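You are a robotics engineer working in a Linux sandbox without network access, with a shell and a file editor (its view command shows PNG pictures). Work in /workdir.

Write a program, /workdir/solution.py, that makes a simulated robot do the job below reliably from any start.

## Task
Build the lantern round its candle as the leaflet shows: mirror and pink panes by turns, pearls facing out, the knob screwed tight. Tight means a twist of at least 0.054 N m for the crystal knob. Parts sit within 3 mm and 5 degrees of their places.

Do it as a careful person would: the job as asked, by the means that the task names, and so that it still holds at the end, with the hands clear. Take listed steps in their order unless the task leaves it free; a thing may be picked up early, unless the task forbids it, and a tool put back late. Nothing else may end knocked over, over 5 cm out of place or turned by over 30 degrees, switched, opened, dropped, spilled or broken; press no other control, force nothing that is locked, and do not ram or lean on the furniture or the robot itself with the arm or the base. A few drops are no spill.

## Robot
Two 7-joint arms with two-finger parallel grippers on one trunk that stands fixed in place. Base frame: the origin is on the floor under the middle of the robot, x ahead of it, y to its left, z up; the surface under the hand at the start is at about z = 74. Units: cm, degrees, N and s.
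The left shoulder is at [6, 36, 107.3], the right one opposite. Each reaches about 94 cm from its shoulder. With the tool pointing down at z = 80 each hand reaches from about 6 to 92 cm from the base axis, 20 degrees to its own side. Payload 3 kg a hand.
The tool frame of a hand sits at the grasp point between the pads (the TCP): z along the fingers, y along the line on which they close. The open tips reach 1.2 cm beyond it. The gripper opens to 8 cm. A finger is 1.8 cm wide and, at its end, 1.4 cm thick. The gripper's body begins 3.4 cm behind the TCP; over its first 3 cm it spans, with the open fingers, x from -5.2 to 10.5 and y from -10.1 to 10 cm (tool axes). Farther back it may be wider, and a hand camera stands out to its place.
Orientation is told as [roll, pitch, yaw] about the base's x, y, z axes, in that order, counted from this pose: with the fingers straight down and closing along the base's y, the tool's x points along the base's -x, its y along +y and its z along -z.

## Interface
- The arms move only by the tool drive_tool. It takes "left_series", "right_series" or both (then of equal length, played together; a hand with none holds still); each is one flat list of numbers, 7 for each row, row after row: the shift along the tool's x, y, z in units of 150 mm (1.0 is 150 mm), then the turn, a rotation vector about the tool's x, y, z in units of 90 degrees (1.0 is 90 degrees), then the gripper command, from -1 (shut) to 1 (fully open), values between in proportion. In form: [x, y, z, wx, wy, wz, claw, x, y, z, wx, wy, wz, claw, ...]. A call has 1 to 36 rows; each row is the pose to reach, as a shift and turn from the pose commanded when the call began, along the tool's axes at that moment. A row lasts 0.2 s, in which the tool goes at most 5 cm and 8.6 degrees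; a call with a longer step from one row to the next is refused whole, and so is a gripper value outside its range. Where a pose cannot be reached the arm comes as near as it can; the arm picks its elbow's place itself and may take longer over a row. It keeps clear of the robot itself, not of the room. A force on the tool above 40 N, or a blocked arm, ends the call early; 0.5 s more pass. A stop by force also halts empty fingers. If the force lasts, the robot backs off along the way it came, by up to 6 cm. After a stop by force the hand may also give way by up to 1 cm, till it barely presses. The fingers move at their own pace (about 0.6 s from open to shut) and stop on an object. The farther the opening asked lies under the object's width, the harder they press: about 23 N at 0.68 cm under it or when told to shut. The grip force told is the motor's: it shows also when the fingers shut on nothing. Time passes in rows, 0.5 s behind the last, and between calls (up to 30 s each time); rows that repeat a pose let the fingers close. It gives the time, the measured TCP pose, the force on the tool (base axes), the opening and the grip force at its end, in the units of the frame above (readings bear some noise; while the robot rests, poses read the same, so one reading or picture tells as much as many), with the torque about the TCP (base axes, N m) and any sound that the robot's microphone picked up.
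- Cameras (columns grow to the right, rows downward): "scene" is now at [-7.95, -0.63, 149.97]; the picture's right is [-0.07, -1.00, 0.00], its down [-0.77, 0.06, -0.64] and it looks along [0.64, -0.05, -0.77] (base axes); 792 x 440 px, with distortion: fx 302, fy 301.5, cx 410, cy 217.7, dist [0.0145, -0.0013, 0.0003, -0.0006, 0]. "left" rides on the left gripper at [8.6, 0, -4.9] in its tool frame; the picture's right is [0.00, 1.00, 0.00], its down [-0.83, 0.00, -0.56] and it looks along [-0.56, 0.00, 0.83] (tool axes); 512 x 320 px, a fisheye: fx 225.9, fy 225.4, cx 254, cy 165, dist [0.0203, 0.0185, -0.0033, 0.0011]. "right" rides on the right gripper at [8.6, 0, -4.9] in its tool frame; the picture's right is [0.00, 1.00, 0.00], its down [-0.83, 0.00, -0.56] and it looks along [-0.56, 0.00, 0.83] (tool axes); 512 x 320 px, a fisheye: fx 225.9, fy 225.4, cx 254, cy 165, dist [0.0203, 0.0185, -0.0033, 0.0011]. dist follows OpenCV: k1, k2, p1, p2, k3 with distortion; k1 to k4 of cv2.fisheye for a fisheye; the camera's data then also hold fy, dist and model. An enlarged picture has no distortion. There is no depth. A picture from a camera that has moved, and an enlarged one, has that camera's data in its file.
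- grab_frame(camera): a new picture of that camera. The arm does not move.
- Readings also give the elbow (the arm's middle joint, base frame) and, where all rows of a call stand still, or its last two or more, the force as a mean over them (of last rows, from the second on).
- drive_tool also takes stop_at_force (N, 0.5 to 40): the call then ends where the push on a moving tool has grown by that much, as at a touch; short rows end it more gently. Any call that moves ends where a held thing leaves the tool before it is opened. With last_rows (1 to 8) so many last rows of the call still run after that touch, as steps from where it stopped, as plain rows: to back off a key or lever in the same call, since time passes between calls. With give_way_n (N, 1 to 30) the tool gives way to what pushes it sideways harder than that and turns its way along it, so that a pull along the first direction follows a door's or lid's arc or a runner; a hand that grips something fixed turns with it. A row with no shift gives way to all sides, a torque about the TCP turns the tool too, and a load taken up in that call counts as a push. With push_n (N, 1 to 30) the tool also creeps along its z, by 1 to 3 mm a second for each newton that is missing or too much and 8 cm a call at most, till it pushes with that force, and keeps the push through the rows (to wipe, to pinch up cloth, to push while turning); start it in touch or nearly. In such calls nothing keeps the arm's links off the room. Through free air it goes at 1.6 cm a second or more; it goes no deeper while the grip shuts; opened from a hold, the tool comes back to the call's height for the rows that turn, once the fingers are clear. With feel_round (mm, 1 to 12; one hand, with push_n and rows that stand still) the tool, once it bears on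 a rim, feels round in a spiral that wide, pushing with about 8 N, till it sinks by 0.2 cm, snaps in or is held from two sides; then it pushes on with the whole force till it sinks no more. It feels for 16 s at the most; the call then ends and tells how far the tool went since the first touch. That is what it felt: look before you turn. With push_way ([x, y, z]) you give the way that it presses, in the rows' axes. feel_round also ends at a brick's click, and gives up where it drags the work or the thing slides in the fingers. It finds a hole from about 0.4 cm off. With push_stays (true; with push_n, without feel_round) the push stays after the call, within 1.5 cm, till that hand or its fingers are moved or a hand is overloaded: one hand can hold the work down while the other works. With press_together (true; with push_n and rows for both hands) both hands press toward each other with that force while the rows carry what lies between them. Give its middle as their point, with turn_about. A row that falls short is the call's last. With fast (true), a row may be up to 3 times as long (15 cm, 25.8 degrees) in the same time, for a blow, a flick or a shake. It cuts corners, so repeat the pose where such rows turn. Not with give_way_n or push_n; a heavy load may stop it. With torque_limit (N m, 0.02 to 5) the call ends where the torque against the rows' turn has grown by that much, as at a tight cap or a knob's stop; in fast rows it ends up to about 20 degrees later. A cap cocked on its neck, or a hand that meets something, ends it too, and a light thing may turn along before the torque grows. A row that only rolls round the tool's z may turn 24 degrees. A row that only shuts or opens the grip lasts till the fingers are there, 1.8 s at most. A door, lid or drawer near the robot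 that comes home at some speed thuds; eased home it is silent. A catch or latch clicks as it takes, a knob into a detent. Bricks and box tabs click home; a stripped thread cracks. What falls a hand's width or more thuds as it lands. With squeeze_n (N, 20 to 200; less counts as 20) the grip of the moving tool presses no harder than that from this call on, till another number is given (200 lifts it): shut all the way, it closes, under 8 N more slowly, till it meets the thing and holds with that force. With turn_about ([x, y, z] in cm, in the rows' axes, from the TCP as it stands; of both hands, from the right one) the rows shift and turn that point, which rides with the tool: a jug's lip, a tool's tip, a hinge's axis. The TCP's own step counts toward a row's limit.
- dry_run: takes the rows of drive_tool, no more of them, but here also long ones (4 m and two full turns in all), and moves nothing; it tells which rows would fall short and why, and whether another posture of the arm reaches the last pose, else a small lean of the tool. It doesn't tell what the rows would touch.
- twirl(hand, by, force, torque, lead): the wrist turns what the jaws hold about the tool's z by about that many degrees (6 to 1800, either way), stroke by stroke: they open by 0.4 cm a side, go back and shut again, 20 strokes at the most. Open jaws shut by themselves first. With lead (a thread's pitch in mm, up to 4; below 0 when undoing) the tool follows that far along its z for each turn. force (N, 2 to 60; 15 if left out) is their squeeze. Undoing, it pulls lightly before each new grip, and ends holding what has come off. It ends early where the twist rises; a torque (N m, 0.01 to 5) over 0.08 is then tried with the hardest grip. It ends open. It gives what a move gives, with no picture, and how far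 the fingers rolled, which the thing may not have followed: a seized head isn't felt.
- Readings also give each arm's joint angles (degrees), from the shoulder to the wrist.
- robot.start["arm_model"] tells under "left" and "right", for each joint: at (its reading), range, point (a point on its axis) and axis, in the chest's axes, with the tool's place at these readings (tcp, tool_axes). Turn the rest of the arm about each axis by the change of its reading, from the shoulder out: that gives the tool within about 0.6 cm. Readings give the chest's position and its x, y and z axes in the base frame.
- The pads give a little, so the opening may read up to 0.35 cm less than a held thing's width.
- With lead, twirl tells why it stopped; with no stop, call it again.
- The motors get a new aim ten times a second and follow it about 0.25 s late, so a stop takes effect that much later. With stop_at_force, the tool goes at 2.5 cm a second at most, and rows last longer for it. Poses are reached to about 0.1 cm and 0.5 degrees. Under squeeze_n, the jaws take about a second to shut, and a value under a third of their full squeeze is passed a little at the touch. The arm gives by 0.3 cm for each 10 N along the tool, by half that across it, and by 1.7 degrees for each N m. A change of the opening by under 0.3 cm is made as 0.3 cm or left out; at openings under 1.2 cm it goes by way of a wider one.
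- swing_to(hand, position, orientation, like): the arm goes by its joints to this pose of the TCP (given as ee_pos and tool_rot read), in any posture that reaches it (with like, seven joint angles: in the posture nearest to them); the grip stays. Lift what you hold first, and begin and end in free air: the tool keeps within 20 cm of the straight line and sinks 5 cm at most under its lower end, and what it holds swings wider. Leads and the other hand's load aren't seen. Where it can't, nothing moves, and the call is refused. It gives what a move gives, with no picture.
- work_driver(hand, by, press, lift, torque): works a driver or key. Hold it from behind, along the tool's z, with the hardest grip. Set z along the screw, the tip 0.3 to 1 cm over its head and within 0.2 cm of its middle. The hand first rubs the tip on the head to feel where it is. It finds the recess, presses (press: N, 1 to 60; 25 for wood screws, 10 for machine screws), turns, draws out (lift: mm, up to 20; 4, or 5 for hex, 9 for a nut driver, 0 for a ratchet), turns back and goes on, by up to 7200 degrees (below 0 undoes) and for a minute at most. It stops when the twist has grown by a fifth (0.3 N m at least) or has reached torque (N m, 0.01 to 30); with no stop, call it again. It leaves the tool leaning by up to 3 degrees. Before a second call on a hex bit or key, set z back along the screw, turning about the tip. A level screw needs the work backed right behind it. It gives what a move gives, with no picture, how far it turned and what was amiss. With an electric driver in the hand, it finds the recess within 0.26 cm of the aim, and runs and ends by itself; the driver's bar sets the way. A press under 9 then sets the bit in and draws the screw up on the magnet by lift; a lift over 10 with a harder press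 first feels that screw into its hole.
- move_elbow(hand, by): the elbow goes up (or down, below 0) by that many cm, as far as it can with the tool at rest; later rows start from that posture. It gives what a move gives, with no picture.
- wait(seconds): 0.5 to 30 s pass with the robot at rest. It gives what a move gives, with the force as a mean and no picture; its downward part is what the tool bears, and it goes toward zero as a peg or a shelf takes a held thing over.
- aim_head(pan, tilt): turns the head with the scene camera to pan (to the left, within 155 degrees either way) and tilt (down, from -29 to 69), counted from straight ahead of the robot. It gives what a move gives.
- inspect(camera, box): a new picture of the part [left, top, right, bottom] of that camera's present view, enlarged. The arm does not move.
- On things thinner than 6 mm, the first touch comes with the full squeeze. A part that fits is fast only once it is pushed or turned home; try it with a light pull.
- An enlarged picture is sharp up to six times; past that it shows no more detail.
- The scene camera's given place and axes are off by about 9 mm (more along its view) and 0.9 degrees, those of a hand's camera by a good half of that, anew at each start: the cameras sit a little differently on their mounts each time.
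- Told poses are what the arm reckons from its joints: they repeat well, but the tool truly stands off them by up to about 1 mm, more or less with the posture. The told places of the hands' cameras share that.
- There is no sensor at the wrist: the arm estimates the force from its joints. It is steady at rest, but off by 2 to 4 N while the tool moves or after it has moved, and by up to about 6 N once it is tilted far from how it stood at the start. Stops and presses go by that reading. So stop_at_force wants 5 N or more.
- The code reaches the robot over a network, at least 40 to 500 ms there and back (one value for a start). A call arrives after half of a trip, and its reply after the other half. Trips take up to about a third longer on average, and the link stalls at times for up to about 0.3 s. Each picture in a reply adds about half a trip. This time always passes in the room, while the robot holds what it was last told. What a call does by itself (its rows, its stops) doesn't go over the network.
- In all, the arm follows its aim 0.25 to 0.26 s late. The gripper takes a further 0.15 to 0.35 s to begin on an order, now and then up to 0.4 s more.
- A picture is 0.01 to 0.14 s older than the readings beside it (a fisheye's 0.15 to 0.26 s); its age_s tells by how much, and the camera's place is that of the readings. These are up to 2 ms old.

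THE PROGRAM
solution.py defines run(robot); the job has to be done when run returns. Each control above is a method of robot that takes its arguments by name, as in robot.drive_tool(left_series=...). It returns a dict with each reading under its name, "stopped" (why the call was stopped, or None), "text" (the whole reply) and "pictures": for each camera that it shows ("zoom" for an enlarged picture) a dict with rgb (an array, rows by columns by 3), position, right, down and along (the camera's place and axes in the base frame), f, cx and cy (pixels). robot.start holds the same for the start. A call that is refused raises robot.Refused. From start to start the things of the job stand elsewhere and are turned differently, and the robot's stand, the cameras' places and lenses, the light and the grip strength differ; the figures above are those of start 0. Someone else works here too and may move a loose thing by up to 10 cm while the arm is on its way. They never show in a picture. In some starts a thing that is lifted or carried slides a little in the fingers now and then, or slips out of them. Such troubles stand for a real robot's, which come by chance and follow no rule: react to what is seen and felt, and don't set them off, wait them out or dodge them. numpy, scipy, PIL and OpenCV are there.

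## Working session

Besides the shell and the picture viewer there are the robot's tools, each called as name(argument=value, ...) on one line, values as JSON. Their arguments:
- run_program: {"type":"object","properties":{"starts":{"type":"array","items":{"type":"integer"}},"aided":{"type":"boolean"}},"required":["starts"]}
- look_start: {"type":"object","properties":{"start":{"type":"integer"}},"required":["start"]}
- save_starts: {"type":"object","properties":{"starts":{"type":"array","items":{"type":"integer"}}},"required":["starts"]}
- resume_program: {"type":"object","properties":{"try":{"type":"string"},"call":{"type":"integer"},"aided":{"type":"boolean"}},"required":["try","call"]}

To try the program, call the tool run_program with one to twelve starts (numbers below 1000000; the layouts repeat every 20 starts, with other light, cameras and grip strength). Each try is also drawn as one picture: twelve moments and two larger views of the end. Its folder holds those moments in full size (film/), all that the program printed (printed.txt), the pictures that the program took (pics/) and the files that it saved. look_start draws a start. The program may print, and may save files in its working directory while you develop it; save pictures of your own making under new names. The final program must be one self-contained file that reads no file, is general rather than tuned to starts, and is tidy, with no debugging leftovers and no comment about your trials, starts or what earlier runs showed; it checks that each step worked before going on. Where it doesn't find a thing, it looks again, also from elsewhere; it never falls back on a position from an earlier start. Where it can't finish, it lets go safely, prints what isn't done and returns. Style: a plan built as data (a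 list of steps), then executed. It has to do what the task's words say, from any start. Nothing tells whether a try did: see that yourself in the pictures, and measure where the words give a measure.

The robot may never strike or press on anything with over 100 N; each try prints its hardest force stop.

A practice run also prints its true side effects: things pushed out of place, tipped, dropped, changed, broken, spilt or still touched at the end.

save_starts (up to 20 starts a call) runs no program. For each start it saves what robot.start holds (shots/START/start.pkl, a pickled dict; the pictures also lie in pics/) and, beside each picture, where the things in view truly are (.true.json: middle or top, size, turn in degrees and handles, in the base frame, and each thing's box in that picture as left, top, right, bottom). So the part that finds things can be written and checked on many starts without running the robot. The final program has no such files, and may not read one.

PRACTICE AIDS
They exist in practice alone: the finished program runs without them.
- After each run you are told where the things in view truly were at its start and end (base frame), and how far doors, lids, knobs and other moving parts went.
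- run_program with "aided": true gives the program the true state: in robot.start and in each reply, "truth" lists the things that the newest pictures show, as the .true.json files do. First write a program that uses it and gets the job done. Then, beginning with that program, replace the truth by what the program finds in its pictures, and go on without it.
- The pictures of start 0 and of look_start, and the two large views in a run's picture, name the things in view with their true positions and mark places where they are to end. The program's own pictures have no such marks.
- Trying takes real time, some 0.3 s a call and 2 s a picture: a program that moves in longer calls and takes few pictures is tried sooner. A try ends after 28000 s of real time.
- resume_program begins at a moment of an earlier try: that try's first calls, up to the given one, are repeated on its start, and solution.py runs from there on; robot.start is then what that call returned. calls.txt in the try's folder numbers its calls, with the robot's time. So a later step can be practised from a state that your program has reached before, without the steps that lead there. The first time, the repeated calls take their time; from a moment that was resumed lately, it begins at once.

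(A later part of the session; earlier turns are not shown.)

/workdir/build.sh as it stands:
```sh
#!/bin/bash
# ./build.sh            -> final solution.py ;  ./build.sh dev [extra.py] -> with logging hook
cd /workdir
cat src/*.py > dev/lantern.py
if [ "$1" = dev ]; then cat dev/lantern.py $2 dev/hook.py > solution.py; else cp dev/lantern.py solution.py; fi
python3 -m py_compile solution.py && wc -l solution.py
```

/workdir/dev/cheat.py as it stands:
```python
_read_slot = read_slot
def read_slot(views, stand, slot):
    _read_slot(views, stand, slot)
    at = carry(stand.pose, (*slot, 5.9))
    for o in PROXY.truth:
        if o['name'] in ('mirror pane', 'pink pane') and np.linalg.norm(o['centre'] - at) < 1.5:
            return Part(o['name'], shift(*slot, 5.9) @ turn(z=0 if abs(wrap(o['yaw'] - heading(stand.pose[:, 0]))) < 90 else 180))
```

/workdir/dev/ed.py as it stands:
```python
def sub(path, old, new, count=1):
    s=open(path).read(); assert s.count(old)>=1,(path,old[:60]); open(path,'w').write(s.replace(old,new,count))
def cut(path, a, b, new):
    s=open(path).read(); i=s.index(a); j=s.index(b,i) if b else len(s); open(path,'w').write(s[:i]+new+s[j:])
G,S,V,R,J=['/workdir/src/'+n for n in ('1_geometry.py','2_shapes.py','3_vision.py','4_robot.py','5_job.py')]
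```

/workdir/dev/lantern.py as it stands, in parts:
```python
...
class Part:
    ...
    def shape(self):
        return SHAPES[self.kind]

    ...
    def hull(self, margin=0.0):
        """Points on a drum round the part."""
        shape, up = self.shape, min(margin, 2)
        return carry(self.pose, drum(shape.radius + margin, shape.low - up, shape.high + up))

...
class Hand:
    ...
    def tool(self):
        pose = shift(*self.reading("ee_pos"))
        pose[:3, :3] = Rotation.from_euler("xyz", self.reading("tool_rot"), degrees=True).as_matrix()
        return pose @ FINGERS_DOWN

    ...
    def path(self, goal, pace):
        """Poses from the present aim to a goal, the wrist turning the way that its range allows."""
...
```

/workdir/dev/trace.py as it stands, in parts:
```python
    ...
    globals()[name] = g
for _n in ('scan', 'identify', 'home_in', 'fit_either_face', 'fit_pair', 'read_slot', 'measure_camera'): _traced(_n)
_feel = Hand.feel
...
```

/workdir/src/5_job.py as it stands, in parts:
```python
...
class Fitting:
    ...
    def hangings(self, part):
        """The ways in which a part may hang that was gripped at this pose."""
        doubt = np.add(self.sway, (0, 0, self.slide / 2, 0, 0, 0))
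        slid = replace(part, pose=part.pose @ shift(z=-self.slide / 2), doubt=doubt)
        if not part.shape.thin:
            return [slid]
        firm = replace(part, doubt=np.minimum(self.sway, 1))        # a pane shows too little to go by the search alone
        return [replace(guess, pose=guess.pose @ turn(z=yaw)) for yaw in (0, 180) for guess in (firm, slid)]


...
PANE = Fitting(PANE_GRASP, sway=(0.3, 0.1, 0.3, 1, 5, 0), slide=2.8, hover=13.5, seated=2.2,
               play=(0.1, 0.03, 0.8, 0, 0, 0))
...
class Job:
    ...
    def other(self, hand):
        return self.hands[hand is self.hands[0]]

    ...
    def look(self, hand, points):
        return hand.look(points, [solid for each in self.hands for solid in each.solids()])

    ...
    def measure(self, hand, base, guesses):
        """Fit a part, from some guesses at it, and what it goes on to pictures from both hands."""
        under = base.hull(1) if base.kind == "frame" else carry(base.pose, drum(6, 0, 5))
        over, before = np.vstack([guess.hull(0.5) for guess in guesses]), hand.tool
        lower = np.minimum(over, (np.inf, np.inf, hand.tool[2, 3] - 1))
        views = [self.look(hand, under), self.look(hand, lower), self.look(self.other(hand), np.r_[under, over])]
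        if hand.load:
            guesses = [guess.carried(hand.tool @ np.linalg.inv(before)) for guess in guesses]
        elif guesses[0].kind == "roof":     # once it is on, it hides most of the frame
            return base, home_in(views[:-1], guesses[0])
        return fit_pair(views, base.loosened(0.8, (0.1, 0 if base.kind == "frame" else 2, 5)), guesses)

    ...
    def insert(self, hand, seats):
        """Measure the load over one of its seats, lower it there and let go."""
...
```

```bash
cd /workdir; python3 - <<'E'
import sys; sys.path.insert(0,'dev')
from ed import *
cut(J,'        if not part.shape.thin:\n            return [slid]','        return [replace(guess','''        if self is not PANE:
            return [slid]
        firm = replace(part, doubt=(*self.sway[:4], 0.5, 0))        # a pane shows too little to go by the search alone
''')
cut(J,'        over, before = np.vstack','        if hand.load:\n            guesses','''        lower = np.minimum(np.vstack([guess.hull(0.5) for guess in guesses]), (np.inf, np.inf, hand.tool[2, 3] - 1))
        both, before = np.r_[under, guesses[0].hull(1)], hand.tool
        views = [self.look(hand, under), self.look(hand, lower), self.look(self.other(hand), both)]
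''')
E
sed -i "s/'fit_either_face', //" dev/trace.py; cat dev/trace.py dev/cheat.py > /tmp/x.py; ./build.sh dev /tmp/x.py; awk 'length>120' src/*.py
(timeout 570 python3 dev/mock.py 3 2:slide 4:slip > /tmp/m0.txt 2>&1 &) ; timeout 570 python3 dev/mock.py 7 3:drop > /tmp/m18.txt 2>&1; sleep 25; cat /tmp/m0.txt /tmp/m18.txt; grep -v '^   \[' /tmp/mock3/out.txt /tmp/mock7/out.txt
```

```text
1805 solution.py
/tmp/mock3/out.txt:Done: look the table over
/tmp/mock3/out.txt:Done: measure how the right camera sits
/tmp/mock3/out.txt:Done: measure how the left camera sits
/tmp/mock3/out.txt:Done: stand the candle in the ring
/tmp/mock3/out.txt:Done: slide a mirror pane into side 1
/tmp/mock3/out.txt:Done: slide a mirror pane into side 5
/tmp/mock3/out.txt:  slide a mirror pane into side 3: the left hand did not get to [51. 30. 87.]: the held thing left the tool
/tmp/mock3/out.txt:  the mirror pane is not held as it should be
/tmp/mock3/out.txt:Done: slide a mirror pane into side 3
/tmp/mock3/out.txt:Done: slide a pink pane into side 0
/tmp/mock3/out.txt:Done: slide a pink pane into side 2
/tmp/mock3/out.txt:Done: slide a pink pane into side 4
/tmp/mock3/out.txt:Done: put the roof on
/tmp/mock3/out.txt:Done: set the knob on the stud
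/tmp/mock3/out.txt:Done: screw the knob tight
/tmp/mock3/out.txt:Done: take the hands away
/tmp/mock3/out.txt:candle [ -0.     0.     4.78  -0.01   0.   112.98]
/tmp/mock3/out.txt:roof [-0.    0.   12.   -0.   -0.02 60.01]
/tmp/mock3/out.txt:knob [ -0.     0.    18.35   0.     0.   115.  ]
/tmp/mock3/out.txt:mirror pane [ 0.   -4.8   6.5  -0.   -0.01  0.01]
/tmp/mock3/out.txt:pink pane [ 4.16 -2.4   6.5  -0.01 -0.02 60.03]
/tmp/mock3/out.txt:mirror pane [  4.16   2.4    6.5    0.     0.   120.  ]
/tmp/mock3/out.txt:pink pane [ -4.16  -2.4    6.5    0.     0.03 -60.01]
/tmp/mock3/out.txt:mirror pane [  -4.16    2.4     6.5     0.01   -0.   -119.97]
/tmp/mock3/out.txt:pink pane [  -0.      4.8     6.5    -0.01    0.03 -179.98]
/tmp/mock7/out.txt:Done: look the table over
/tmp/mock7/out.txt:Done: measure how the right camera sits
/tmp/mock7/out.txt:Done: measure how the left camera sits
/tmp/mock7/out.txt:Done: stand the candle in the ring
/tmp/mock7/out.txt:Done: slide a mirror pane into side 1
/tmp/mock7/out.txt:  slide a mirror pane into side 5: the left hand did not get to [43. 30. 98.]: the held thing left the tool
/tmp/mock7/out.txt:  the mirror pane is not held as it should be
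/tmp/mock7/out.txt:Done: slide a mirror pane into side 5
/tmp/mock7/out.txt:Done: slide a mirror pane into side 3
/tmp/mock7/out.txt:Done: slide a pink pane into side 0
/tmp/mock7/out.txt:Done: slide a pink pane into side 2
/tmp/mock7/out.txt:Done: slide a pink pane into side 4
/tmp/mock7/out.txt:Done: put the roof on
/tmp/mock7/out.txt:Done: set the knob on the stud
/tmp/mock7/out.txt:Done: screw the knob tight
/tmp/mock7/out.txt:Done: take the hands away
/tmp/mock7/out.txt:candle [ -0.    -0.     4.78   0.02  -0.01 136.  ]
/tmp/mock7/out.txt:roof [ -0.    -0.    12.     0.01  -0.   179.99]
/tmp/mock7/out.txt:knob [   0.     -0.     18.35   -0.     -0.   -117.  ]
/tmp/mock7/out.txt:mirror pane [  4.16   2.4    6.5    0.03  -0.03 120.02]
/tmp/mock7/out.txt:pink pane [   0.      4.8     6.5    -0.04    0.03 -179.97]
/tmp/mock7/out.txt:mirror pane [  -4.17    2.39    6.5     0.01    0.   -120.12]
/tmp/mock7/out.txt:pink pane [ 4.16 -2.4   6.5  -0.03  0.01 60.  ]
/tmp/mock7/out.txt:mirror pane [ 0.   -4.8   6.5  -0.01  0.02  0.04]
/tmp/mock7/out.txt:pink pane [ -4.16  -2.4    6.5   -0.01  -0.02 -59.97]
```

```bash
cd /workdir; ./build.sh; sed -n '1,48p;104,243p' src/2_shapes.py; python3 - <<'E'
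import ast,re,collections
src=open('/workdir/solution.py').read(); t=ast.parse(src)
names=collections.Counter(re.findall(r'[A-Za-z_]\w*',src))
defs=set()
for n in ast.walk(t):
    if isinstance(n,(ast.FunctionDef,ast.ClassDef)): defs.add(n.name)
    if isinstance(n,ast.Name) and isinstance(n.ctx,ast.Store): defs.add(n.id)
    if isinstance(n,ast.Attribute) and isinstance(n.ctx,ast.Store): defs.add(n.attr)
    if isinstance(n,ast.arg): defs.add(n.arg)
    if isinstance(n,ast.alias): defs.add(n.asname or n.name)
print([d for d in defs if names[d]<2])
for f in ast.walk(t):
    if isinstance(f,ast.FunctionDef):
        st={n.id for n in ast.walk(f) if isinstance(n,ast.Name) and isinstance(n.ctx,ast.Store)}|{a.arg for a in f.args.args}
        ld={n.id for n in ast.walk(f) if isinstance(n,ast.Name) and isinstance(n.ctx,ast.Load)}
        if st-ld-{'_','self'}: print(f.name,st-ld)
E
```

```text
1714 solution.py
# ------------------------------------------------------------------ the parts

TABLE = 74.0            # about; the hand cameras measure it
MAT = 1.0               # thickness of the mat under candle, roof and knob
MAT_SPOTS = [(x, y, MAT) for x, y in ((4, 7.5), (4, 2), (-4, -2), (-4, -7.5))]      # clear of its edges and its peg
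PLATE, FLOOR = 1.0, 1.2     # rim of the frame's base plate, and the level that candle and panes stand on
POST_TOP = 10.0
GROOVE = 4.8            # from the frame's axis to the middle of a pane
CANDLE_RADIUS, CANDLE_HEIGHT, FLAME_HEIGHT = 2.25, 7.15, 1.55
PANE_WIDTH, PANE_HEIGHT, PANE_THICKNESS = 4.6, 10.6, 0.32
PEARL_HEIGHTS = (-1.8, 0, 1.8)      # over the pane's middle
STAND_TOP, STAND_FLOOR = 2.6, 0.6
STAND_SLOTS = [(x, y) for y in (-6, 0, 6) for x in (-4, 4)]
SLOT_LEAN = 2.2         # how far a pane can lean in its slot
EAVE = 2.8              # the roof's frame lies at its eaves, this far over its foot
ROOF_LEVEL = 12.0       # of the eaves, on the lantern
BOSS_WIDTH, BOSS_FOOT, BOSS_TOP, STUD_TOP = 2.8, 2.2, 4.0, 4.9
BALL_RADIUS, COLLAR_RADIUS, KNOB_FOOT = 1.37, 0.88, 2.35    # the knob's frame lies in its ball
KNOB_LEAN = 80          # of a knob that lies on its side
# The ways in which the knob rests, by their lean: on its foot, on its side, on a facet and on its head.
KNOB_RESTS = {lean: shift(z=height) @ turn(y=lean)
              for lean, height in ((0, KNOB_FOOT), (KNOB_LEAN, 1.3), (146, 1.5), (180, 1.3))}
# Boxes in the tool frame (from and to in x, y and z), a little larger than what they stand for.
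PALM = [(-2.2, 2.2, -10.3, 10.3, -10.5, -3.3), (-5.4, 0, -1.8, 1.8, -8.2, -4.1)]
HAND_BODY = [*PALM, (0, 10.6, -1.5, 1.5, -10, -4.4), (-8, 5, -8, 8, -30, -10.5)]      # with camera and wrist


def circle(radius, z, count):
    angles = np.linspace(0, 2 * np.pi, count, endpoint=False)
    points = np.c_[radius * np.cos(angles), radius * np.sin(angles), np.full(count, float(z))]
    return points, np.c_[-np.sin(angles), np.cos(angles), np.zeros(count)]


def drum(radius, *heights):
    return np.vstack([circle(radius, z, 8)[0] for z in heights])


def hexagon(apothem, z):
    return circle(apothem / np.cos(np.pi / 6), z, 6)[0]


def rectangle(x, y, width, depth, z):
    return np.array([(x + a * width / 2, y + b * depth / 2, z) for a, b in ((-1, -1), (1, -1), (1, 1), (-1, 1))])


class Shape:
    """A part's edges in its own frame, and the convex solids that hide some of them.



def frame_shape():
    """Six posts on a plate; each post is an inner and an outer lip with a groove between."""
    shape = Shape(6.9, 0, POST_TOP, [turn(z=yaw) for yaw in range(0, 60, 6)], (0.1, 0, 5))
    inner, outer, gap = 4.3, 5.305, 1.9
    for side in range(6):
        def at(out, along, z, side=side):
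            return carry(turn(z=30 + 60 * side), (out, along, z))
        for way in (1, -1):
            for out, count, contrast in ((inner, 3, 1), (4.43, 3, -1), (5.17, 5, 1), (outer, 5, -1)):
                shape.line(at(out, way * gap, POST_TOP), at(out, way * out * TAN30, POST_TOP), count, contrast * way)
            for out, top, count in ((inner, 9.8, 8), (outer, 9.8, 8), (4.615, 9.1, 4), (4.99, 9.1, 4)):
                shape.line(at(out, way * gap, PLATE + 0.3), at(out, way * gap, top), count)
            shape.line(at(outer, way * gap, PLATE), at(outer, way * outer * TAN30, PLATE), 2)
            corners = ((inner, gap), (outer, gap), (outer, outer * TAN30), (inner, inner * TAN30))
            shape.solids.append(prism([at(out, way * along, 0) for out, along in corners], PLATE, POST_TOP))
        shape.line(at(outer, outer * TAN30, PLATE + 0.3), at(outer, outer * TAN30, 9.8), 8)
    shape.loop(hexagon(6.0, PLATE), 0.6)
    shape.ring(2.64, 1.55, 24)
    return shape


def stand_shape():
    shape = Shape(12.0, 0, STAND_TOP, [turn(z=yaw) for yaw in range(0, 180, 4)], (0.1, 0, 4))
    shape.loop(rectangle(0, 0, 16, 18, STAND_TOP), 0.5)
    for x, y in STAND_SLOTS:
        shape.loop(rectangle(x, y, 4.72, 0.4, STAND_TOP), 0.8)
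    shape.solids.append(block(-8, 8, -9, 9, 0, STAND_TOP))
    shape.filling = fill(-8, 8, -9, 9, STAND_TOP - 1, STAND_TOP)
    return shape


def mat_shape():
    shape = Shape(14.7, 0, MAT, [turn(z=yaw) for yaw in range(0, 180, 4)], (0.1, 0, 4), 0.1)
    for z in (0, MAT):
        shape.loop(rectangle(0, 0, 17, 24, z), 0.6)
    shape.solids.append(block(-8.5, 8.5, -12, 12, 0, MAT))
    return shape


def candle_shape(fallen=False):
    """The candle's frame lies in the middle of its wax."""
    half = CANDLE_HEIGHT / 2
    lying = [shift(z=CANDLE_RADIUS) @ turn(z=yaw) @ turn(x=-90) for yaw in range(0, 360, 10)]
    rests = [shift(z=level) @ rest for level in (MAT, 0) for rest in (lying if fallen else [shift(z=half)])]
    shape = Shape(CANDLE_RADIUS, -half, half + FLAME_HEIGHT, rests, (0.5, 8, 8) if fallen else (0.3, 0, 0), 0.07)
    shape.ring(CANDLE_RADIUS, half - 0.03, 48)
    shape.ring(CANDLE_RADIUS - 0.01, -half, 48)
    shape.cylinders.append((CANDLE_RADIUS + 0.01, 0.3 - half, half - 0.3, 20))
    if fallen:      # the flame tells the ends apart
        shape.cylinders.append((0.42, half + 0.35, half + 0.85, 8))
    shape.solids.append(prism(circle(CANDLE_RADIUS, 0, 16)[0], -half, half))
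    return shape


def pane_shape(outline=True, mirror=False):
    """The pane's frame lies in its middle, x along its width; the pearls are on its -y face."""
    half_x, half_y, half_z = PANE_WIDTH / 2, PANE_THICKNESS / 2, PANE_HEIGHT / 2
    shape, upright = Shape(half_x, -half_z, half_z), turn(x=90)
    for y in (-half_y, half_y):
        if outline:
            shape.loop(carry(upright, rectangle(0, 0, PANE_WIDTH, PANE_HEIGHT, -y)), 0.4)
        if mirror:
            shape.loop(carry(upright, rectangle(0, 0, PANE_WIDTH - 1.2, PANE_HEIGHT - 1.2, -y)), 0.8)
    for z in PEARL_HEIGHTS:
        shape.ring(0.49, half_y, 16, shift(z=z) @ upright)
        shape.balls.append((np.array([0, -0.06, z]), 0.5, 28, np.array([0, 1, 0, -half_y - 0.03])))
        shape.solids.append(np.r_[np.c_[STAR, 0.43 + STAR @ (0, -0.06, z)], [[0, 1, 0, -half_y + 0.03]]])
    if mirror:
        shape.solids.append(block(-half_x, half_x, -half_y, half_y, -half_z, half_z))
    return shape


def fallen_pane_shape(mirror=False):
    """A pane with either face up, flat or aslant, its lower end on the table or on the stand."""
    ways = [(0, 90), (0, 72), (0, 48), (STAND_TOP, 90), (STAND_TOP, 37), (STAND_TOP, 18)]
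    rests = [shift(z=level + PANE_THICKNESS / 2 + PANE_HEIGHT / 2 * np.cos(np.radians(tilt)))
             @ turn(z=yaw) @ turn(x=-tilt) for level, tilt in ways for yaw in range(0, 180 if tilt == 90 else 360, 8)]
    shape, upright = Shape(PANE_WIDTH / 2, -PANE_HEIGHT / 2, PANE_HEIGHT / 2, rests, (0.8, 12, 5), 0.05), turn(x=90)
    for less in (0, 1.2) if mirror else (0,):
        shape.loop(carry(upright, rectangle(0, 0, PANE_WIDTH - less, PANE_HEIGHT - less, PANE_THICKNESS / 2)), 0.4)
    for z in () if mirror else PEARL_HEIGHTS:
        shape.ring(0.49, 0, 20, shift(z=z) @ upright)
    shape.thin = True
    return shape


def roof_shape():
    rests = [shift(z=EAVE + 0.6 * MAT) @ turn(z=yaw) for yaw in range(0, 60, 6)]
    shape = Shape(6.9, -EAVE, STUD_TOP, rests, (0.8, 11, 5))
    eaves, foot, top = hexagon(5.91, 0), hexagon(BOSS_WIDTH / 2, BOSS_FOOT), hexagon(BOSS_WIDTH / 2, BOSS_TOP)
    shape.loop(eaves, 0.45)
    shape.loop(foot, 0.45)
    shape.loop(top, 0.25)
    for eave, low, high in zip(eaves, foot, top):
        shape.line(eave, low, 8)
        shape.line(low, high, 4)
        shape.line(eave, eave - 2.0 * Z, 4)
    shape.cylinders.append((0.295, BOSS_TOP + 0.1, STUD_TOP - 0.3, 4))
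    slopes = unit(np.cross(np.roll(eaves, -1, 0) - eaves, foot - eaves))
    body = np.r_[prism(eaves, -2.2, BOSS_FOOT), np.c_[slopes, (slopes * eaves).sum(1)]]
    shape.solids += [body, prism(top, BOSS_FOOT, BOSS_TOP)]
    return shape


def knob_shape():
    rests = [shift(z=level) @ turn(z=yaw) @ rest for level in (MAT, 0) for lean, rest in KNOB_RESTS.items()
             for yaw in range(0, 360, 15 if lean % 180 else 360)]
    shape = Shape(1.6, -KNOB_FOOT, BALL_RADIUS, rests, (0.25, 0, 12), blur=0.07)
    shape.balls.append((np.zeros(3), BALL_RADIUS, 48, np.array([0, 0, -1, 1.05])))
    shape.cylinders.append((COLLAR_RADIUS, 0.1 - KNOB_FOOT, -1.3, 10))
    shape.ring(COLLAR_RADIUS - 0.01, -KNOB_FOOT, 36)
    shape.solids += [prism(circle(COLLAR_RADIUS, 0, 16)[0], -KNOB_FOOT, -1.0),
                     np.c_[STAR, np.full(len(STAR), 0.88 * BALL_RADIUS)]]
    return shape


def finger_boxes(opening):
    pieces = [(1.0, -0.05, 1.55, -0.8, 1.3), (1.1, 0.8, 2.3, -2.0, -0.5), (1.2, 1.3, 2.9, -3.4, -1.5)]
    return [(-x, x, *sorted(way * (opening / 2 + y) for y in (inner, outer)), low, high)
            for x, inner, outer, low, high in pieces for way in (1, -1)]


SHAPES = {
    "frame": frame_shape(), "stand": stand_shape(), "mat": mat_shape(), "candle": candle_shape(),
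    "roof": roof_shape(), "knob": knob_shape(), "mirror pane": pane_shape(mirror=True), "pink pane": pane_shape(),
    "pearls": pane_shape(outline=False), "fallen candle": candle_shape(fallen=True),
    "fallen mirror pane": fallen_pane_shape(mirror=True), "fallen pink pane": fallen_pane_shape(),
}


def forms_of(name):
    """The kinds as which a thing may be found on the table."""
    return [kind for kind, shape in SHAPES.items() if kind.endswith(name) and shape.rests]


@dataclass(eq=False)
class Part:
    """A part, its pose and how well the pictures bear that pose out."""
['run']
```

```bash
cd /workdir; mkdir -p old/src_029 && cp src/* old/src_029/; grep -c PROXY solution.py
```

```text
0
```

run_program(starts=[170,171,172,173,174,175,176,177,178,179,180,181])

```text
start 170: the program ran to its end; ended at 1026 s after 506 calls; force stops 0; side effects: none; picture: runs/029_start170/film.png
truly, at the start (base frame, cm): lantern frame middle [55.0, -1.5, 79.0], turned 56.0 degrees; pillar candle middle [46.0, -23.1, 79.3], turned -93.0 degrees; mirror pane middle [62.0, 25.2, 79.9], turned -90.0 degrees; pink pane middle [62.0, 17.2, 79.9], turned -90.0 degrees; mirror pane middle [56.0, 25.2, 79.9], turned -90.0 degrees; pink pane middle [56.0, 17.2, 79.9], turned -90.0 degrees; mirror pane middle [50.0, 25.2, 79.9], turned -90.0 degrees; pink pane middle [50.0, 17.2, 79.9], turned -90.0 degrees; lantern roof middle [58.3, -27.9, 78.8], turned -93.0 degrees; crystal knob middle [47.5, -34.9, 76.2], turned 155.0 degrees; pane stand middle [56.2, 21.2, 75.3], turned -90.0 degrees; roof stand middle [53.3, -27.6, 74.9], turned -93.0 degrees; lantern leaflet middle [85.8, 24.9, 87.3], turned -85.0 degrees
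truly, at the end (base frame, cm): lantern frame middle [54.9, -1.5, 79.0], turned 55.0 degrees; pillar candle middle [54.9, -1.5, 79.5], turned -98.0 degrees; mirror pane middle [59.4, 0.6, 80.5], turned 115.0 degrees; pink pane middle [59.0, -4.3, 80.5], turned 55.0 degrees; mirror pane middle [54.6, -6.5, 80.5], turned -5.0 degrees; pink pane middle [55.4, 3.5, 80.5], turned 175.0 degrees; mirror pane middle [50.8, 1.3, 80.5], turned -124.0 degrees; pink pane middle [50.4, -3.6, 80.5], turned -64.0 degrees; lantern roof middle [54.9, -1.5, 87.0], turned -66.0 degrees; crystal knob middle [54.9, -1.5, 91.9], turned 98.0 degrees; roof stand middle [53.3, -27.5, 74.9], turned -94.0 degrees
Done: look the table over
Done: measure how the right camera sits
Done: measure how the left camera sits
Done: stand the candle in the ring
Done: slide a mirror pane into side 1
Done: slide a mirror pane into side 5
Done: slide a mirror pane into side 3
Done: slide a pink pane into side 0
Done: slide a pink pane into side 2
Done: slide a pink pane into side 4
Done: put the roof on
Done: set the knob on the stud
Done: screw the knob tight
Done: take the hands away

start 171: the program ran to its end; ended at 968 s after 454 calls; force stops 0; side effects: none; picture: runs/029_start171/film.png
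truly, at the start (base frame, cm): lantern frame middle [57.1, -15.0, 79.0], turned -54.0 degrees; pillar candle middle [40.4, -30.7, 79.3], turned -54.0 degrees; mirror pane middle [56.3, 9.1, 79.9], turned -90.0 degrees; pink pane middle [56.4, 1.1, 79.9], turned -90.0 degrees; mirror pane middle [50.3, 9.0, 79.9], turned -90.0 degrees; pink pane middle [50.4, 1.0, 79.9], turned -90.0 degrees; mirror pane middle [44.3, 9.0, 79.9], turned -90.0 degrees; pink pane middle [44.4, 1.0, 79.9], turned -90.0 degrees; lantern roof middle [57.6, -45.7, 78.6], turned 25.0 degrees; crystal knob middle [42.0, -42.0, 76.8], turned -90.0 degrees; pane stand middle [50.6, 5.0, 75.3], turned -90.0 degrees; lantern leaflet middle [82.1, 13.4, 87.3], turned -85.0 degrees; roof stand middle [49.5, -37.0, 74.9], turned -90.0 degrees
truly, at the end (base frame, cm): lantern frame middle [57.1, -15.0, 79.0], turned -54.0 degrees; pillar candle middle [57.2, -15.0, 79.5], turned -30.0 degrees; mirror pane middle [61.1, -12.1, 80.5], turned 126.0 degrees; pink pane middle [61.7, -17.0, 80.5], turned 66.0 degrees; mirror pane middle [57.6, -19.9, 80.5], turned 6.0 degrees; pink pane middle [56.6, -10.0, 80.5], turned -173.0 degrees; mirror pane middle [52.5, -13.0, 80.5], turned -114.0 degrees; pink pane middle [53.1, -18.0, 80.5], turned -54.0 degrees; lantern roof middle [57.1, -15.0, 87.0], turned 65.0 degrees; crystal knob middle [57.1, -15.0, 91.9], turned -66.0 degrees; roof stand middle [49.5, -37.0, 74.9], turned -90.0 degrees
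Done: look the table over
Done: measure how the right camera sits
Done: measure how the left camera sits
  stand the candle in the ring: the candle is no longer where it was
Done: stand the candle in the ring
Done: slide a mirror pane into side 1
Done: slide a mirror pane into side 5
Done: slide a mirror pane into side 3
Done: slide a pink pane into side 0
Done: slide a pink pane into side 2
Done: slide a pink pane into side 4
Done: put the roof on
Done: set the knob on the stud
Done: screw the knob tight
Done: take the hands away

start 172: the program ran to its end; ended at 961 s after 498 calls; force stops 0; side effects: none; picture: runs/029_start172/film.png
truly, at the start (base frame, cm): lantern frame middle [54.3, -16.0, 79.0], turned 57.0 degrees; pillar candle middle [41.7, -32.7, 79.3], turned -106.0 degrees; mirror pane middle [54.1, 13.5, 79.9], turned -90.0 degrees; pink pane middle [54.0, 5.5, 79.9], turned -90.0 degrees; mirror pane middle [48.1, 13.5, 79.9], turned -90.0 degrees; pink pane middle [48.0, 5.5, 79.9], turned -90.0 degrees; mirror pane middle [42.1, 13.6, 79.9], turned -90.0 degrees; pink pane middle [42.0, 5.6, 79.9], turned -90.0 degrees; lantern roof middle [57.1, -45.6, 78.8], turned -179.0 degrees; crystal knob middle [46.8, -41.6, 76.2], turned 27.0 degrees; lantern leaflet middle [78.9, 18.3, 87.3], turned -79.0 degrees; roof stand middle [50.6, -37.1, 74.9], turned -87.0 degrees; pane stand middle [48.3, 9.5, 75.3], turned -90.0 degrees
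truly, at the end (base frame, cm): lantern frame middle [54.3, -16.0, 79.0], turned 57.0 degrees; pillar candle middle [54.3, -16.1, 79.5], turned -94.0 degrees; mirror pane middle [58.8, -13.8, 80.5], turned 117.0 degrees; pink pane middle [58.4, -18.7, 80.5], turned 57.0 degrees; mirror pane middle [53.9, -21.0, 80.5], turned -3.0 degrees; pink pane middle [54.6, -11.0, 80.5], turned 177.0 degrees; mirror pane middle [50.1, -13.3, 80.5], turned -123.0 degrees; pink pane middle [49.9, -18.3, 80.5], turned -63.0 degrees; lantern roof middle [54.3, -16.0, 87.0], turned -125.0 degrees; crystal knob middle [54.3, -16.0, 91.9], turned 82.0 degrees; roof stand middle [50.6, -37.1, 74.9], turned -87.0 degrees
Done: look the table over
Done: measure how the right camera sits
Done: measure how the left camera sits
Done: stand the candle in the ring
Done: slide a mirror pane into side 1
Done: slide a mirror pane into side 5
Done: slide a mirror pane into side 3
Done: slide a pink pane into side 0
Done: slide a pink pane into side 2
Done: slide a pink pane into side 4
Done: put the roof on
Done: set the knob on the stud
Done: screw the knob tight
Done: take the hands away

start 173: the program ran to its end; ended at 796 s after 433 calls; force stops 0; side effects: none; picture: runs/029_start173/film.png
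truly, at the start (base frame, cm): lantern frame middle [69.7, 4.4, 79.0], turned 68.0 degrees; pillar candle middle [59.5, -17.2, 79.3], turned -7.0 degrees; mirror pane middle [66.8, 30.1, 79.9], turned -84.0 degrees; pink pane middle [67.7, 22.1, 79.9], turned -84.0 degrees; mirror pane middle [60.8, 29.4, 79.9], turned -84.0 degrees; pink pane middle [61.7, 21.5, 79.9], turned -84.0 degrees; mirror pane middle [54.8, 28.8, 79.9], turned -84.0 degrees; pink pane middle [55.7, 20.8, 79.9], turned -84.0 degrees; lantern roof middle [67.1, -27.0, 78.8], turned 68.0 degrees; crystal knob middle [56.5, -23.9, 76.8], turned -117.0 degrees; pane stand middle [61.4, 25.5, 75.3], turned -84.0 degrees; roof stand middle [65.5, -22.9, 74.9], turned -117.0 degrees; lantern leaflet middle [95.4, 29.7, 87.3], turned -93.0 degrees
truly, at the end (base frame, cm): lantern frame middle [69.7, 4.4, 79.0], turned 67.0 degrees; pillar candle middle [69.7, 4.4, 79.5], turned 0.0 degrees; mirror pane middle [73.6, 7.4, 80.5], turned 127.0 degrees; pink pane middle [74.3, 2.5, 80.5], turned 67.0 degrees; mirror pane middle [70.3, -0.6, 80.5], turned 7.0 degrees; pink pane middle [69.1, 9.3, 80.5], turned -172.0 degrees; mirror pane middle [65.1, 6.3, 80.5], turned -112.0 degrees; pink pane middle [65.7, 1.3, 80.5], turned -53.0 degrees; lantern roof middle [69.7, 4.4, 87.0], turned 67.0 degrees; crystal knob middle [69.7, 4.4, 91.9], turned -89.0 degrees
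Done: look the table over
Done: measure how the right camera sits
Done: measure how the left camera sits
Done: stand the candle in the ring
Done: slide a mirror pane into side 1
Done: slide a mirror pane into side 5
Done: slide a mirror pane into side 3
Done: slide a pink pane into side 0
Done: slide a pink pane into side 2
Done: slide a pink pane into side 4
Done: put the roof on
Done: set the knob on the stud
Done: screw the knob tight
Done: take the hands away

start 174: the program ran to its end; ended at 886 s after 442 calls; force stops 0; side effects: none; picture: runs/029_start174/film.png
truly, at the start (base frame, cm): lantern frame middle [67.8, -8.9, 79.0], turned 12.0 degrees; pillar candle middle [56.7, -29.8, 79.3], turned -81.0 degrees; mirror pane middle [69.7, 23.0, 79.9], turned -92.0 degrees; pink pane middle [69.3, 15.1, 79.9], turned -92.0 degrees; mirror pane middle [63.7, 23.3, 79.9], turned -92.0 degrees; pink pane middle [63.3, 15.3, 79.9], turned -92.0 degrees; mirror pane middle [57.7, 23.5, 79.9], turned -92.0 degrees; pink pane middle [57.3, 15.5, 79.9], turned -92.0 degrees; lantern roof middle [70.3, -35.3, 78.8], turned 174.0 degrees; crystal knob middle [58.1, -38.7, 76.8], turned -81.0 degrees; roof stand middle [64.7, -32.6, 74.9], turned -81.0 degrees; pane stand middle [63.7, 19.3, 75.3], turned -92.0 degrees
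truly, at the end (base frame, cm): lantern frame middle [67.8, -8.8, 79.0], turned 9.0 degrees; pillar candle middle [67.8, -8.8, 79.5], turned -56.0 degrees; mirror pane middle [71.7, -5.6, 80.5], turned 129.0 degrees; pink pane middle [67.0, -3.8, 80.5], turned -171.0 degrees; mirror pane middle [68.6, -13.8, 80.5], turned 9.0 degrees; pink pane middle [63.9, -12.0, 80.5], turned -51.0 degrees; mirror pane middle [63.1, -7.0, 80.5], turned -111.0 degrees; pink pane middle [72.5, -10.5, 80.5], turned 70.0 degrees; lantern roof middle [67.8, -8.8, 87.0], turned -172.0 degrees; crystal knob middle [67.8, -8.8, 91.9], turned -51.0 degrees; roof stand middle [64.7, -32.6, 74.9], turned -81.0 degrees
Done: look the table over
Done: measure how the right camera sits
Done: measure how the left camera sits
Done: stand the candle in the ring
Done: slide a mirror pane into side 1
Done: slide a mirror pane into side 5
Done: slide a mirror pane into side 3
Done: slide a pink pane into side 0
Done: slide a pink pane into side 2
Done: slide a pink pane into side 4
Done: put the roof on
Done: set the knob on the stud
Done: screw the knob tight
Done: take the hands away

start 175: the program ran to its end; ended at 1104 s after 496 calls; force stops 0; side effects: none; picture: runs/029_start175/film.png
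truly, at the start (base frame, cm): lantern frame middle [50.4, -3.0, 79.0], turned -57.0 degrees; pillar candle middle [43.9, -21.5, 79.3], turned -84.0 degrees; mirror pane middle [56.6, 24.1, 79.9], turned -115.0 degrees; pink pane middle [53.3, 16.8, 79.9], turned -115.0 degrees; mirror pane middle [51.1, 26.6, 79.9], turned -115.0 degrees; pink pane middle [47.8, 19.3, 79.9], turned -115.0 degrees; mirror pane middle [45.7, 29.1, 79.9], turned -115.0 degrees; pink pane middle [42.3, 21.8, 79.9], turned -115.0 degrees; lantern roof middle [55.7, -30.0, 78.8], turned -99.0 degrees; crystal knob middle [44.3, -32.4, 76.2], turned 73.0 degrees; roof stand middle [50.8, -29.2, 74.9], turned -99.0 degrees; lantern leaflet middle [80.0, 30.1, 87.3], turned -85.0 degrees; pane stand middle [49.6, 22.9, 75.3], turned -115.0 degrees
truly, at the end (base frame, cm): lantern frame middle [50.4, -3.1, 79.0], turned -57.0 degrees; pillar candle middle [50.4, -3.1, 79.5], turned -81.0 degrees; mirror pane middle [54.6, -0.3, 80.5], turned 123.0 degrees; pink pane middle [54.9, -5.3, 80.5], turned 63.0 degrees; mirror pane middle [50.7, -8.1, 80.5], turned 3.0 degrees; pink pane middle [50.2, 1.9, 80.5], turned -177.0 degrees; mirror pane middle [46.0, -0.8, 80.5], turned -117.0 degrees; pink pane middle [46.2, -5.8, 80.5], turned -57.0 degrees; lantern roof middle [50.4, -3.1, 87.0], turned -118.0 degrees; crystal knob middle [50.4, -3.1, 91.9], turned 95.0 degrees; roof stand middle [50.8, -29.2, 74.9], turned -99.0 degrees; pane stand middle [49.6, 22.9, 75.3], turned -115.0 degrees
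Done: look the table over
Done: measure how the right camera sits
Done: measure how the left camera sits
Done: stand the candle in the ring
Done: slide a mirror pane into side 1
Done: slide a mirror pane into side 5
Done: slide a mirror pane into side 3
Done: slide a pink pane into side 0
Done: slide a pink pane into side 2
Done: slide a pink pane into side 4
Done: put the roof on
Done: set the knob on the stud
Done: screw the knob tight
Done: take the hands away

start 176: the program ran to its end; ended at 952 s after 439 calls; force stops 0; side effects: none; picture: runs/029_start176/film.png
truly, at the start (base frame, cm): lantern frame middle [72.4, -2.7, 79.0], turned -17.0 degrees; pillar candle middle [55.8, -25.2, 79.3], turned -86.0 degrees; mirror pane middle [68.5, 24.1, 79.9], turned -95.0 degrees; pink pane middle [67.7, 16.1, 79.9], turned -95.0 degrees; mirror pane middle [62.5, 24.6, 79.9], turned -95.0 degrees; pink pane middle [61.8, 16.7, 79.9], turned -95.0 degrees; mirror pane middle [56.6, 25.2, 79.9], turned -95.0 degrees; pink pane middle [55.8, 17.2, 79.9], turned -95.0 degrees; lantern roof middle [68.4, -31.3, 78.8], turned 31.0 degrees; crystal knob middle [56.4, -34.2, 76.8], turned -86.0 degrees; pane stand middle [62.3, 20.6, 75.3], turned -95.0 degrees; roof stand middle [63.6, -28.7, 74.9], turned -86.0 degrees
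truly, at the end (base frame, cm): lantern frame middle [72.4, -2.7, 79.0], turned -17.0 degrees; pillar candle middle [72.4, -2.6, 79.5], turned -104.0 degrees; mirror pane middle [77.3, -1.6, 80.5], turned 102.0 degrees; pink pane middle [73.9, 2.0, 80.5], turned 163.0 degrees; mirror pane middle [71.0, -7.4, 80.5], turned -17.0 degrees; pink pane middle [75.8, -6.4, 80.5], turned 43.0 degrees; mirror pane middle [69.0, 0.9, 80.5], turned -137.0 degrees; pink pane middle [67.5, -3.8, 80.5], turned -77.0 degrees; lantern roof middle [72.4, -2.7, 87.0], turned 42.0 degrees; crystal knob middle [72.4, -2.7, 91.9], turned -49.0 degrees
Done: look the table over
Done: measure how the right camera sits
Done: measure how the left camera sits
Done: stand the candle in the ring
Done: slide a mirror pane into side 1
Done: slide a mirror pane into side 5
Done: slide a mirror pane into side 3
Done: slide a pink pane into side 0
Done: slide a pink pane into side 2
Done: slide a pink pane into side 4
Done: put the roof on
Done: set the knob on the stud
Done: screw the knob tight
Done: take the hands away

start 177: the program ran to its end; ended at 1081 s after 533 calls; force stops 0; side effects: none; picture: runs/029_start177/film.png
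truly, at the start (base frame, cm): lantern frame middle [55.2, -3.4, 79.0], turned -174.0 degrees; pillar candle middle [47.2, -25.0, 79.3], turned -82.0 degrees; mirror pane middle [60.4, 22.3, 79.9], turned -104.0 degrees; pink pane middle [58.5, 14.5, 79.9], turned -104.0 degrees; mirror pane middle [54.6, 23.7, 79.9], turned -104.0 degrees; pink pane middle [52.6, 15.9, 79.9], turned -104.0 degrees; mirror pane middle [48.7, 25.2, 79.9], turned -104.0 degrees; pink pane middle [46.8, 17.4, 79.9], turned -104.0 degrees; lantern roof middle [62.6, -19.0, 78.6], turned 105.0 degrees; crystal knob middle [50.8, -32.4, 76.2], turned -177.0 degrees; roof stand middle [55.2, -27.9, 74.9], turned -82.0 degrees; pane stand middle [53.8, 19.8, 75.3], turned -104.0 degrees; lantern leaflet middle [85.3, 31.1, 87.3], turned -105.0 degrees
truly, at the end (base frame, cm): lantern frame middle [55.1, -3.4, 79.0], turned -174.0 degrees; pillar candle middle [55.2, -3.3, 79.5], turned -77.0 degrees; mirror pane middle [59.2, -0.5, 80.5], turned 126.0 degrees; pink pane middle [59.7, -5.5, 80.5], turned 66.0 degrees; mirror pane middle [55.7, -8.3, 80.5], turned 6.0 degrees; pink pane middle [54.7, 1.6, 80.5], turned -174.0 degrees; mirror pane middle [50.6, -1.3, 80.5], turned -114.0 degrees; pink pane middle [51.1, -6.3, 80.5], turned -54.0 degrees; lantern roof middle [55.1, -3.4, 87.0], turned 65.0 degrees; crystal knob middle [55.1, -3.4, 91.9], turned 51.0 degrees; roof stand middle [55.2, -27.9, 74.9], turned -83.0 degrees
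Done: look the table over
Done: measure how the right camera sits
Done: measure how the left camera sits
Done: stand the candle in the ring
Done: slide a mirror pane into side 1
Done: slide a mirror pane into side 5
Done: slide a mirror pane into side 3
Done: slide a pink pane into side 0
Done: slide a pink pane into side 2
Done: slide a pink pane into side 4
Done: put the roof on
Done: set the knob on the stud
Done: screw the knob tight
Done: take the hands away

start 178: the program ran to its end; ended at 1097 s after 569 calls; force stops 0; side effects: none; picture: runs/029_start178/film.png
truly, at the start (base frame, cm): lantern frame middle [61.7, -2.4, 79.0], turned 68.0 degrees; pillar candle middle [50.5, -22.1, 79.3], turned -80.0 degrees; mirror pane middle [63.3, 26.0, 79.9], turned -96.0 degrees; pink pane middle [62.5, 18.1, 79.9], turned -96.0 degrees; mirror pane middle [57.3, 26.6, 79.9], turned -96.0 degrees; pink pane middle [56.5, 18.7, 79.9], turned -96.0 degrees; mirror pane middle [51.3, 27.2, 79.9], turned -96.0 degrees; pink pane middle [50.5, 19.2, 79.9], turned -96.0 degrees; lantern roof middle [66.7, -27.9, 78.8], turned -108.0 degrees; crystal knob middle [53.7, -31.3, 76.2], turned -142.0 degrees; pane stand middle [57.1, 22.6, 75.3], turned -96.0 degrees; roof stand middle [58.6, -24.8, 74.9], turned -80.0 degrees; lantern leaflet middle [88.7, 26.3, 87.3], turned -93.0 degrees
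truly, at the end (base frame, cm): lantern frame middle [61.7, -2.4, 79.0], turned 68.0 degrees; pillar candle middle [61.7, -2.5, 79.5], turned -74.0 degrees; mirror pane middle [65.6, 0.6, 80.5], turned 127.0 degrees; pink pane middle [66.3, -4.3, 80.5], turned 68.0 degrees; mirror pane middle [62.4, -7.4, 80.5], turned 8.0 degrees; pink pane middle [61.0, 2.5, 80.5], turned -172.0 degrees; mirror pane middle [57.0, -0.5, 80.5], turned -113.0 degrees; pink pane middle [57.7, -5.4, 80.5], turned -52.0 degrees; lantern roof middle [61.7, -2.4, 87.0], turned -114.0 degrees; crystal knob middle [61.7, -2.4, 91.9], turned 38.0 degrees
Done: look the table over
Done: measure how the right camera sits
Done: measure how the left camera sits
Done: stand the candle in the ring
Done: slide a mirror pane into side 1
Done: slide a mirror pane into side 5
Done: slide a mirror pane into side 3
Done: slide a pink pane into side 0
Done: slide a pink pane into side 2
Done: slide a pink pane into side 4
Done: put the roof on
  set the knob on the stud: the knob is no longer where it was
Done: set the knob on the stud
Done: screw the knob tight
Done: take the hands away

start 179: the program ran to its end; ended at 995 s after 544 calls; force stops 0; side effects: none; picture: runs/029_start179/film.png
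truly, at the start (base frame, cm): lantern frame middle [65.2, 7.9, 79.0], turned -48.0 degrees; pillar candle middle [53.4, -20.5, 79.3], turned 172.0 degrees; mirror pane middle [65.3, 33.7, 79.9], turned -78.0 degrees; pink pane middle [66.9, 25.9, 79.9], turned -78.0 degrees; mirror pane middle [59.4, 32.5, 79.9], turned -78.0 degrees; pink pane middle [61.0, 24.7, 79.9], turned -78.0 degrees; mirror pane middle [53.5, 31.3, 79.9], turned -78.0 degrees; pink pane middle [55.1, 23.5, 79.9], turned -78.0 degrees; lantern roof middle [68.3, -17.0, 78.7], turned 90.0 degrees; crystal knob middle [52.7, -27.8, 76.2], turned -88.0 degrees; roof stand middle [60.2, -24.0, 74.9], turned -75.0 degrees; pane stand middle [60.4, 28.6, 75.3], turned -78.0 degrees
truly, at the end (base frame, cm): lantern frame middle [65.2, 7.9, 79.0], turned -48.0 degrees; pillar candle middle [65.1, 8.0, 79.5], turned -176.0 degrees; mirror pane middle [68.9, 11.3, 80.5], turned 132.0 degrees; pink pane middle [69.9, 6.4, 80.5], turned 72.0 degrees; mirror pane middle [66.3, 3.0, 80.5], turned 12.0 degrees; pink pane middle [64.2, 12.8, 80.5], turned -168.0 degrees; mirror pane middle [60.4, 9.5, 80.5], turned -107.0 degrees; pink pane middle [61.5, 4.6, 80.5], turned -48.0 degrees; lantern roof middle [65.2, 7.9, 87.0], turned 71.0 degrees; crystal knob middle [65.2, 7.9, 91.9], turned 60.0 degrees; pane stand middle [60.4, 28.6, 75.3], turned -78.0 degrees
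Done: look the table over
Done: measure how the right camera sits
Done: measure how the left camera sits
Done: stand the candle in the ring
Done: slide a mirror pane into side 1
Done: slide a mirror pane into side 5
Done: slide a mirror pane into side 3
Done: slide a pink pane into side 0
Done: slide a pink pane into side 2
Done: slide a pink pane into side 4
Done: put the roof on
Done: set the knob on the stud
Done: screw the knob tight
Done: take the hands away

start 180: the program ran to its end; ended at 895 s after 492 calls; force stops 0; side effects: none; picture: runs/029_start180/film.png
truly, at the start (base frame, cm): lantern frame middle [57.9, -9.0, 79.0], turned -22.0 degrees; pillar candle middle [43.4, -28.9, 79.3], turned -86.0 degrees; mirror pane middle [53.5, 18.3, 79.9], turned -112.0 degrees; pink pane middle [50.5, 10.9, 79.9], turned -112.0 degrees; mirror pane middle [48.0, 20.6, 79.9], turned -112.0 degrees; pink pane middle [44.9, 13.2, 79.9], turned -112.0 degrees; mirror pane middle [42.4, 22.9, 79.9], turned -112.0 degrees; pink pane middle [39.4, 15.5, 79.9], turned -112.0 degrees; lantern roof middle [57.1, -26.7, 78.8], turned -14.0 degrees; crystal knob middle [43.5, -40.8, 76.2], turned 44.0 degrees; pane stand middle [46.6, 16.8, 75.3], turned -112.0 degrees; roof stand middle [51.2, -32.3, 74.9], turned -86.0 degrees
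truly, at the end (base frame, cm): lantern frame middle [57.9, -9.0, 79.0], turned -22.0 degrees; pillar candle middle [57.9, -9.1, 79.5], turned -49.0 degrees; mirror pane middle [62.8, -8.4, 80.5], turned 98.0 degrees; pink pane middle [60.9, -13.0, 80.5], turned 38.0 degrees; mirror pane middle [56.0, -13.7, 80.5], turned -23.0 degrees; pink pane middle [59.8, -4.4, 80.5], turned 158.0 degrees; mirror pane middle [54.8, -5.1, 80.5], turned -142.0 degrees; pink pane middle [52.9, -9.6, 80.5], turned -82.0 degrees; lantern roof middle [57.9, -9.0, 87.0], turned 36.0 degrees; crystal knob middle [57.9, -9.0, 91.9], turned 85.0 degrees; roof stand middle [51.2, -32.3, 74.9], turned -86.0 degrees
Done: look the table over
Done: measure how the right camera sits
Done: measure how the left camera sits
Done: stand the candle in the ring
Done: slide a mirror pane into side 1
Done: slide a mirror pane into side 5
Done: slide a mirror pane into side 3
Done: slide a pink pane into side 0
Done: slide a pink pane into side 2
Done: slide a pink pane into side 4
Done: put the roof on
Done: set the knob on the stud
Done: screw the knob tight
Done: take the hands away

start 181: the program ran to its end; ended at 1137 s after 573 calls; force stops 0; side effects: none; picture: runs/029_start181/film.png
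truly, at the start (base frame, cm): lantern frame middle [61.2, -2.5, 79.0], turned 3.0 degrees; pillar candle middle [50.3, -23.0, 79.3], turned -91.0 degrees; mirror pane middle [60.1, 21.5, 79.9], turned -95.0 degrees; pink pane middle [59.4, 13.5, 79.9], turned -95.0 degrees; mirror pane middle [54.1, 22.0, 79.9], turned -95.0 degrees; pink pane middle [53.4, 14.0, 79.9], turned -95.0 degrees; mirror pane middle [48.1, 22.5, 79.9], turned -95.0 degrees; pink pane middle [47.4, 14.5, 79.9], turned -95.0 degrees; lantern roof middle [61.2, -20.6, 78.8], turned -96.0 degrees; crystal knob middle [48.8, -32.4, 76.2], turned -64.0 degrees; pane stand middle [53.9, 18.0, 75.3], turned -95.0 degrees; roof stand middle [57.8, -27.1, 74.9], turned -91.0 degrees; lantern leaflet middle [90.6, 22.3, 87.3], turned -90.0 degrees
truly, at the end (base frame, cm): lantern frame middle [61.2, -2.5, 79.0], turned 3.0 degrees; pillar candle middle [61.1, -2.4, 79.5], turned -87.0 degrees; mirror pane middle [65.4, 0.2, 80.5], turned 123.0 degrees; pink pane middle [65.6, -4.8, 80.5], turned 63.0 degrees; mirror pane middle [61.5, -7.5, 80.5], turned 3.0 degrees; pink pane middle [61.0, 2.6, 80.5], turned -177.0 degrees; mirror pane middle [56.7, -0.2, 80.5], turned -117.0 degrees; pink pane middle [57.0, -5.2, 80.5], turned -57.0 degrees; lantern roof middle [61.3, -2.5, 87.0], turned -117.0 degrees; crystal knob middle [61.3, -2.5, 91.9], turned 53.0 degrees; roof stand middle [57.8, -27.1, 74.9], turned -91.0 degrees
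Done: look the table over
Done: measure how the right camera sits
Done: measure how the left camera sits
Done: stand the candle in the ring
Done: slide a mirror pane into side 1
Done: slide a mirror pane into side 5
Done: slide a mirror pane into side 3
Done: slide a pink pane into side 0
Done: slide a pink pane into side 2
  slide a pink pane into side 4: the left hand did not get to [48. 14. 87.]: stopped in row 2 (left hand): the held thing left the tool; the commanded pose is now the measured one
  the pink pane is not held as it should be
  slide a pink pane into side 4: the pink pane slid in the fingers and is back in its slot
Done: slide a pink pane into side 4
Done: put the roof on
Done: set the knob on the stud
Done: screw the knob tight
Done: take the hands away
```

```bash
cd /workdir; cp solution.py old/solution_029.py; ls runs/029_start181 runs/029_start181/film; tail -25 runs/029_start181/calls.txt | cut -c1-220; cat runs/029_start181/printed.txt | tail -12
```

```text
runs/029_start181:
calls.txt
film
film.png
pics
printed.txt
solution.py

runs/029_start181/film:
00_0s.png
01_32s.png
02_80s.png
03_119s.png
04_168s.png
05_241s.png
06_381s.png
07_532s.png
08_659s.png
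09_773s.png
10_995s.png
11_1137s.png
549 1085.9 s drive_tool
550 1087.2 s wait
551 1087.4 s inspect
552 1088.9 s wait
553 1089.2 s inspect
554 1090.6 s wait
555 1090.9 s inspect
556 1094.5 s drive_tool
557 1109.3 s twirl
558 1110.7 s drive_tool
559 1111.9 s drive_tool
560 1113.1 s drive_tool
561 1114.4 s wait
562 1114.6 s inspect
563 1116.0 s wait
564 1116.3 s inspect
565 1117.8 s wait
566 1118.0 s inspect
567 1122.0 s drive_tool
568 1123.8 s drive_tool
569 1125.2 s drive_tool
570 1127.0 s drive_tool
571 1131.1 s drive_tool
572 1132.8 s drive_tool
573 1136.5 s drive_tool
Done: slide a mirror pane into side 5
Done: slide a mirror pane into side 3
Done: slide a pink pane into side 0
Done: slide a pink pane into side 2
  slide a pink pane into side 4: the left hand did not get to [48. 14. 87.]: stopped in row 2 (left hand): the held thing left the tool; the commanded pose is now the measured one
  the pink pane is not held as it should be
  slide a pink pane into side 4: the pink pane slid in the fingers and is back in its slot
Done: slide a pink pane into side 4
Done: put the roof on
Done: set the knob on the stud
Done: screw the knob tight
Done: take the hands away
```

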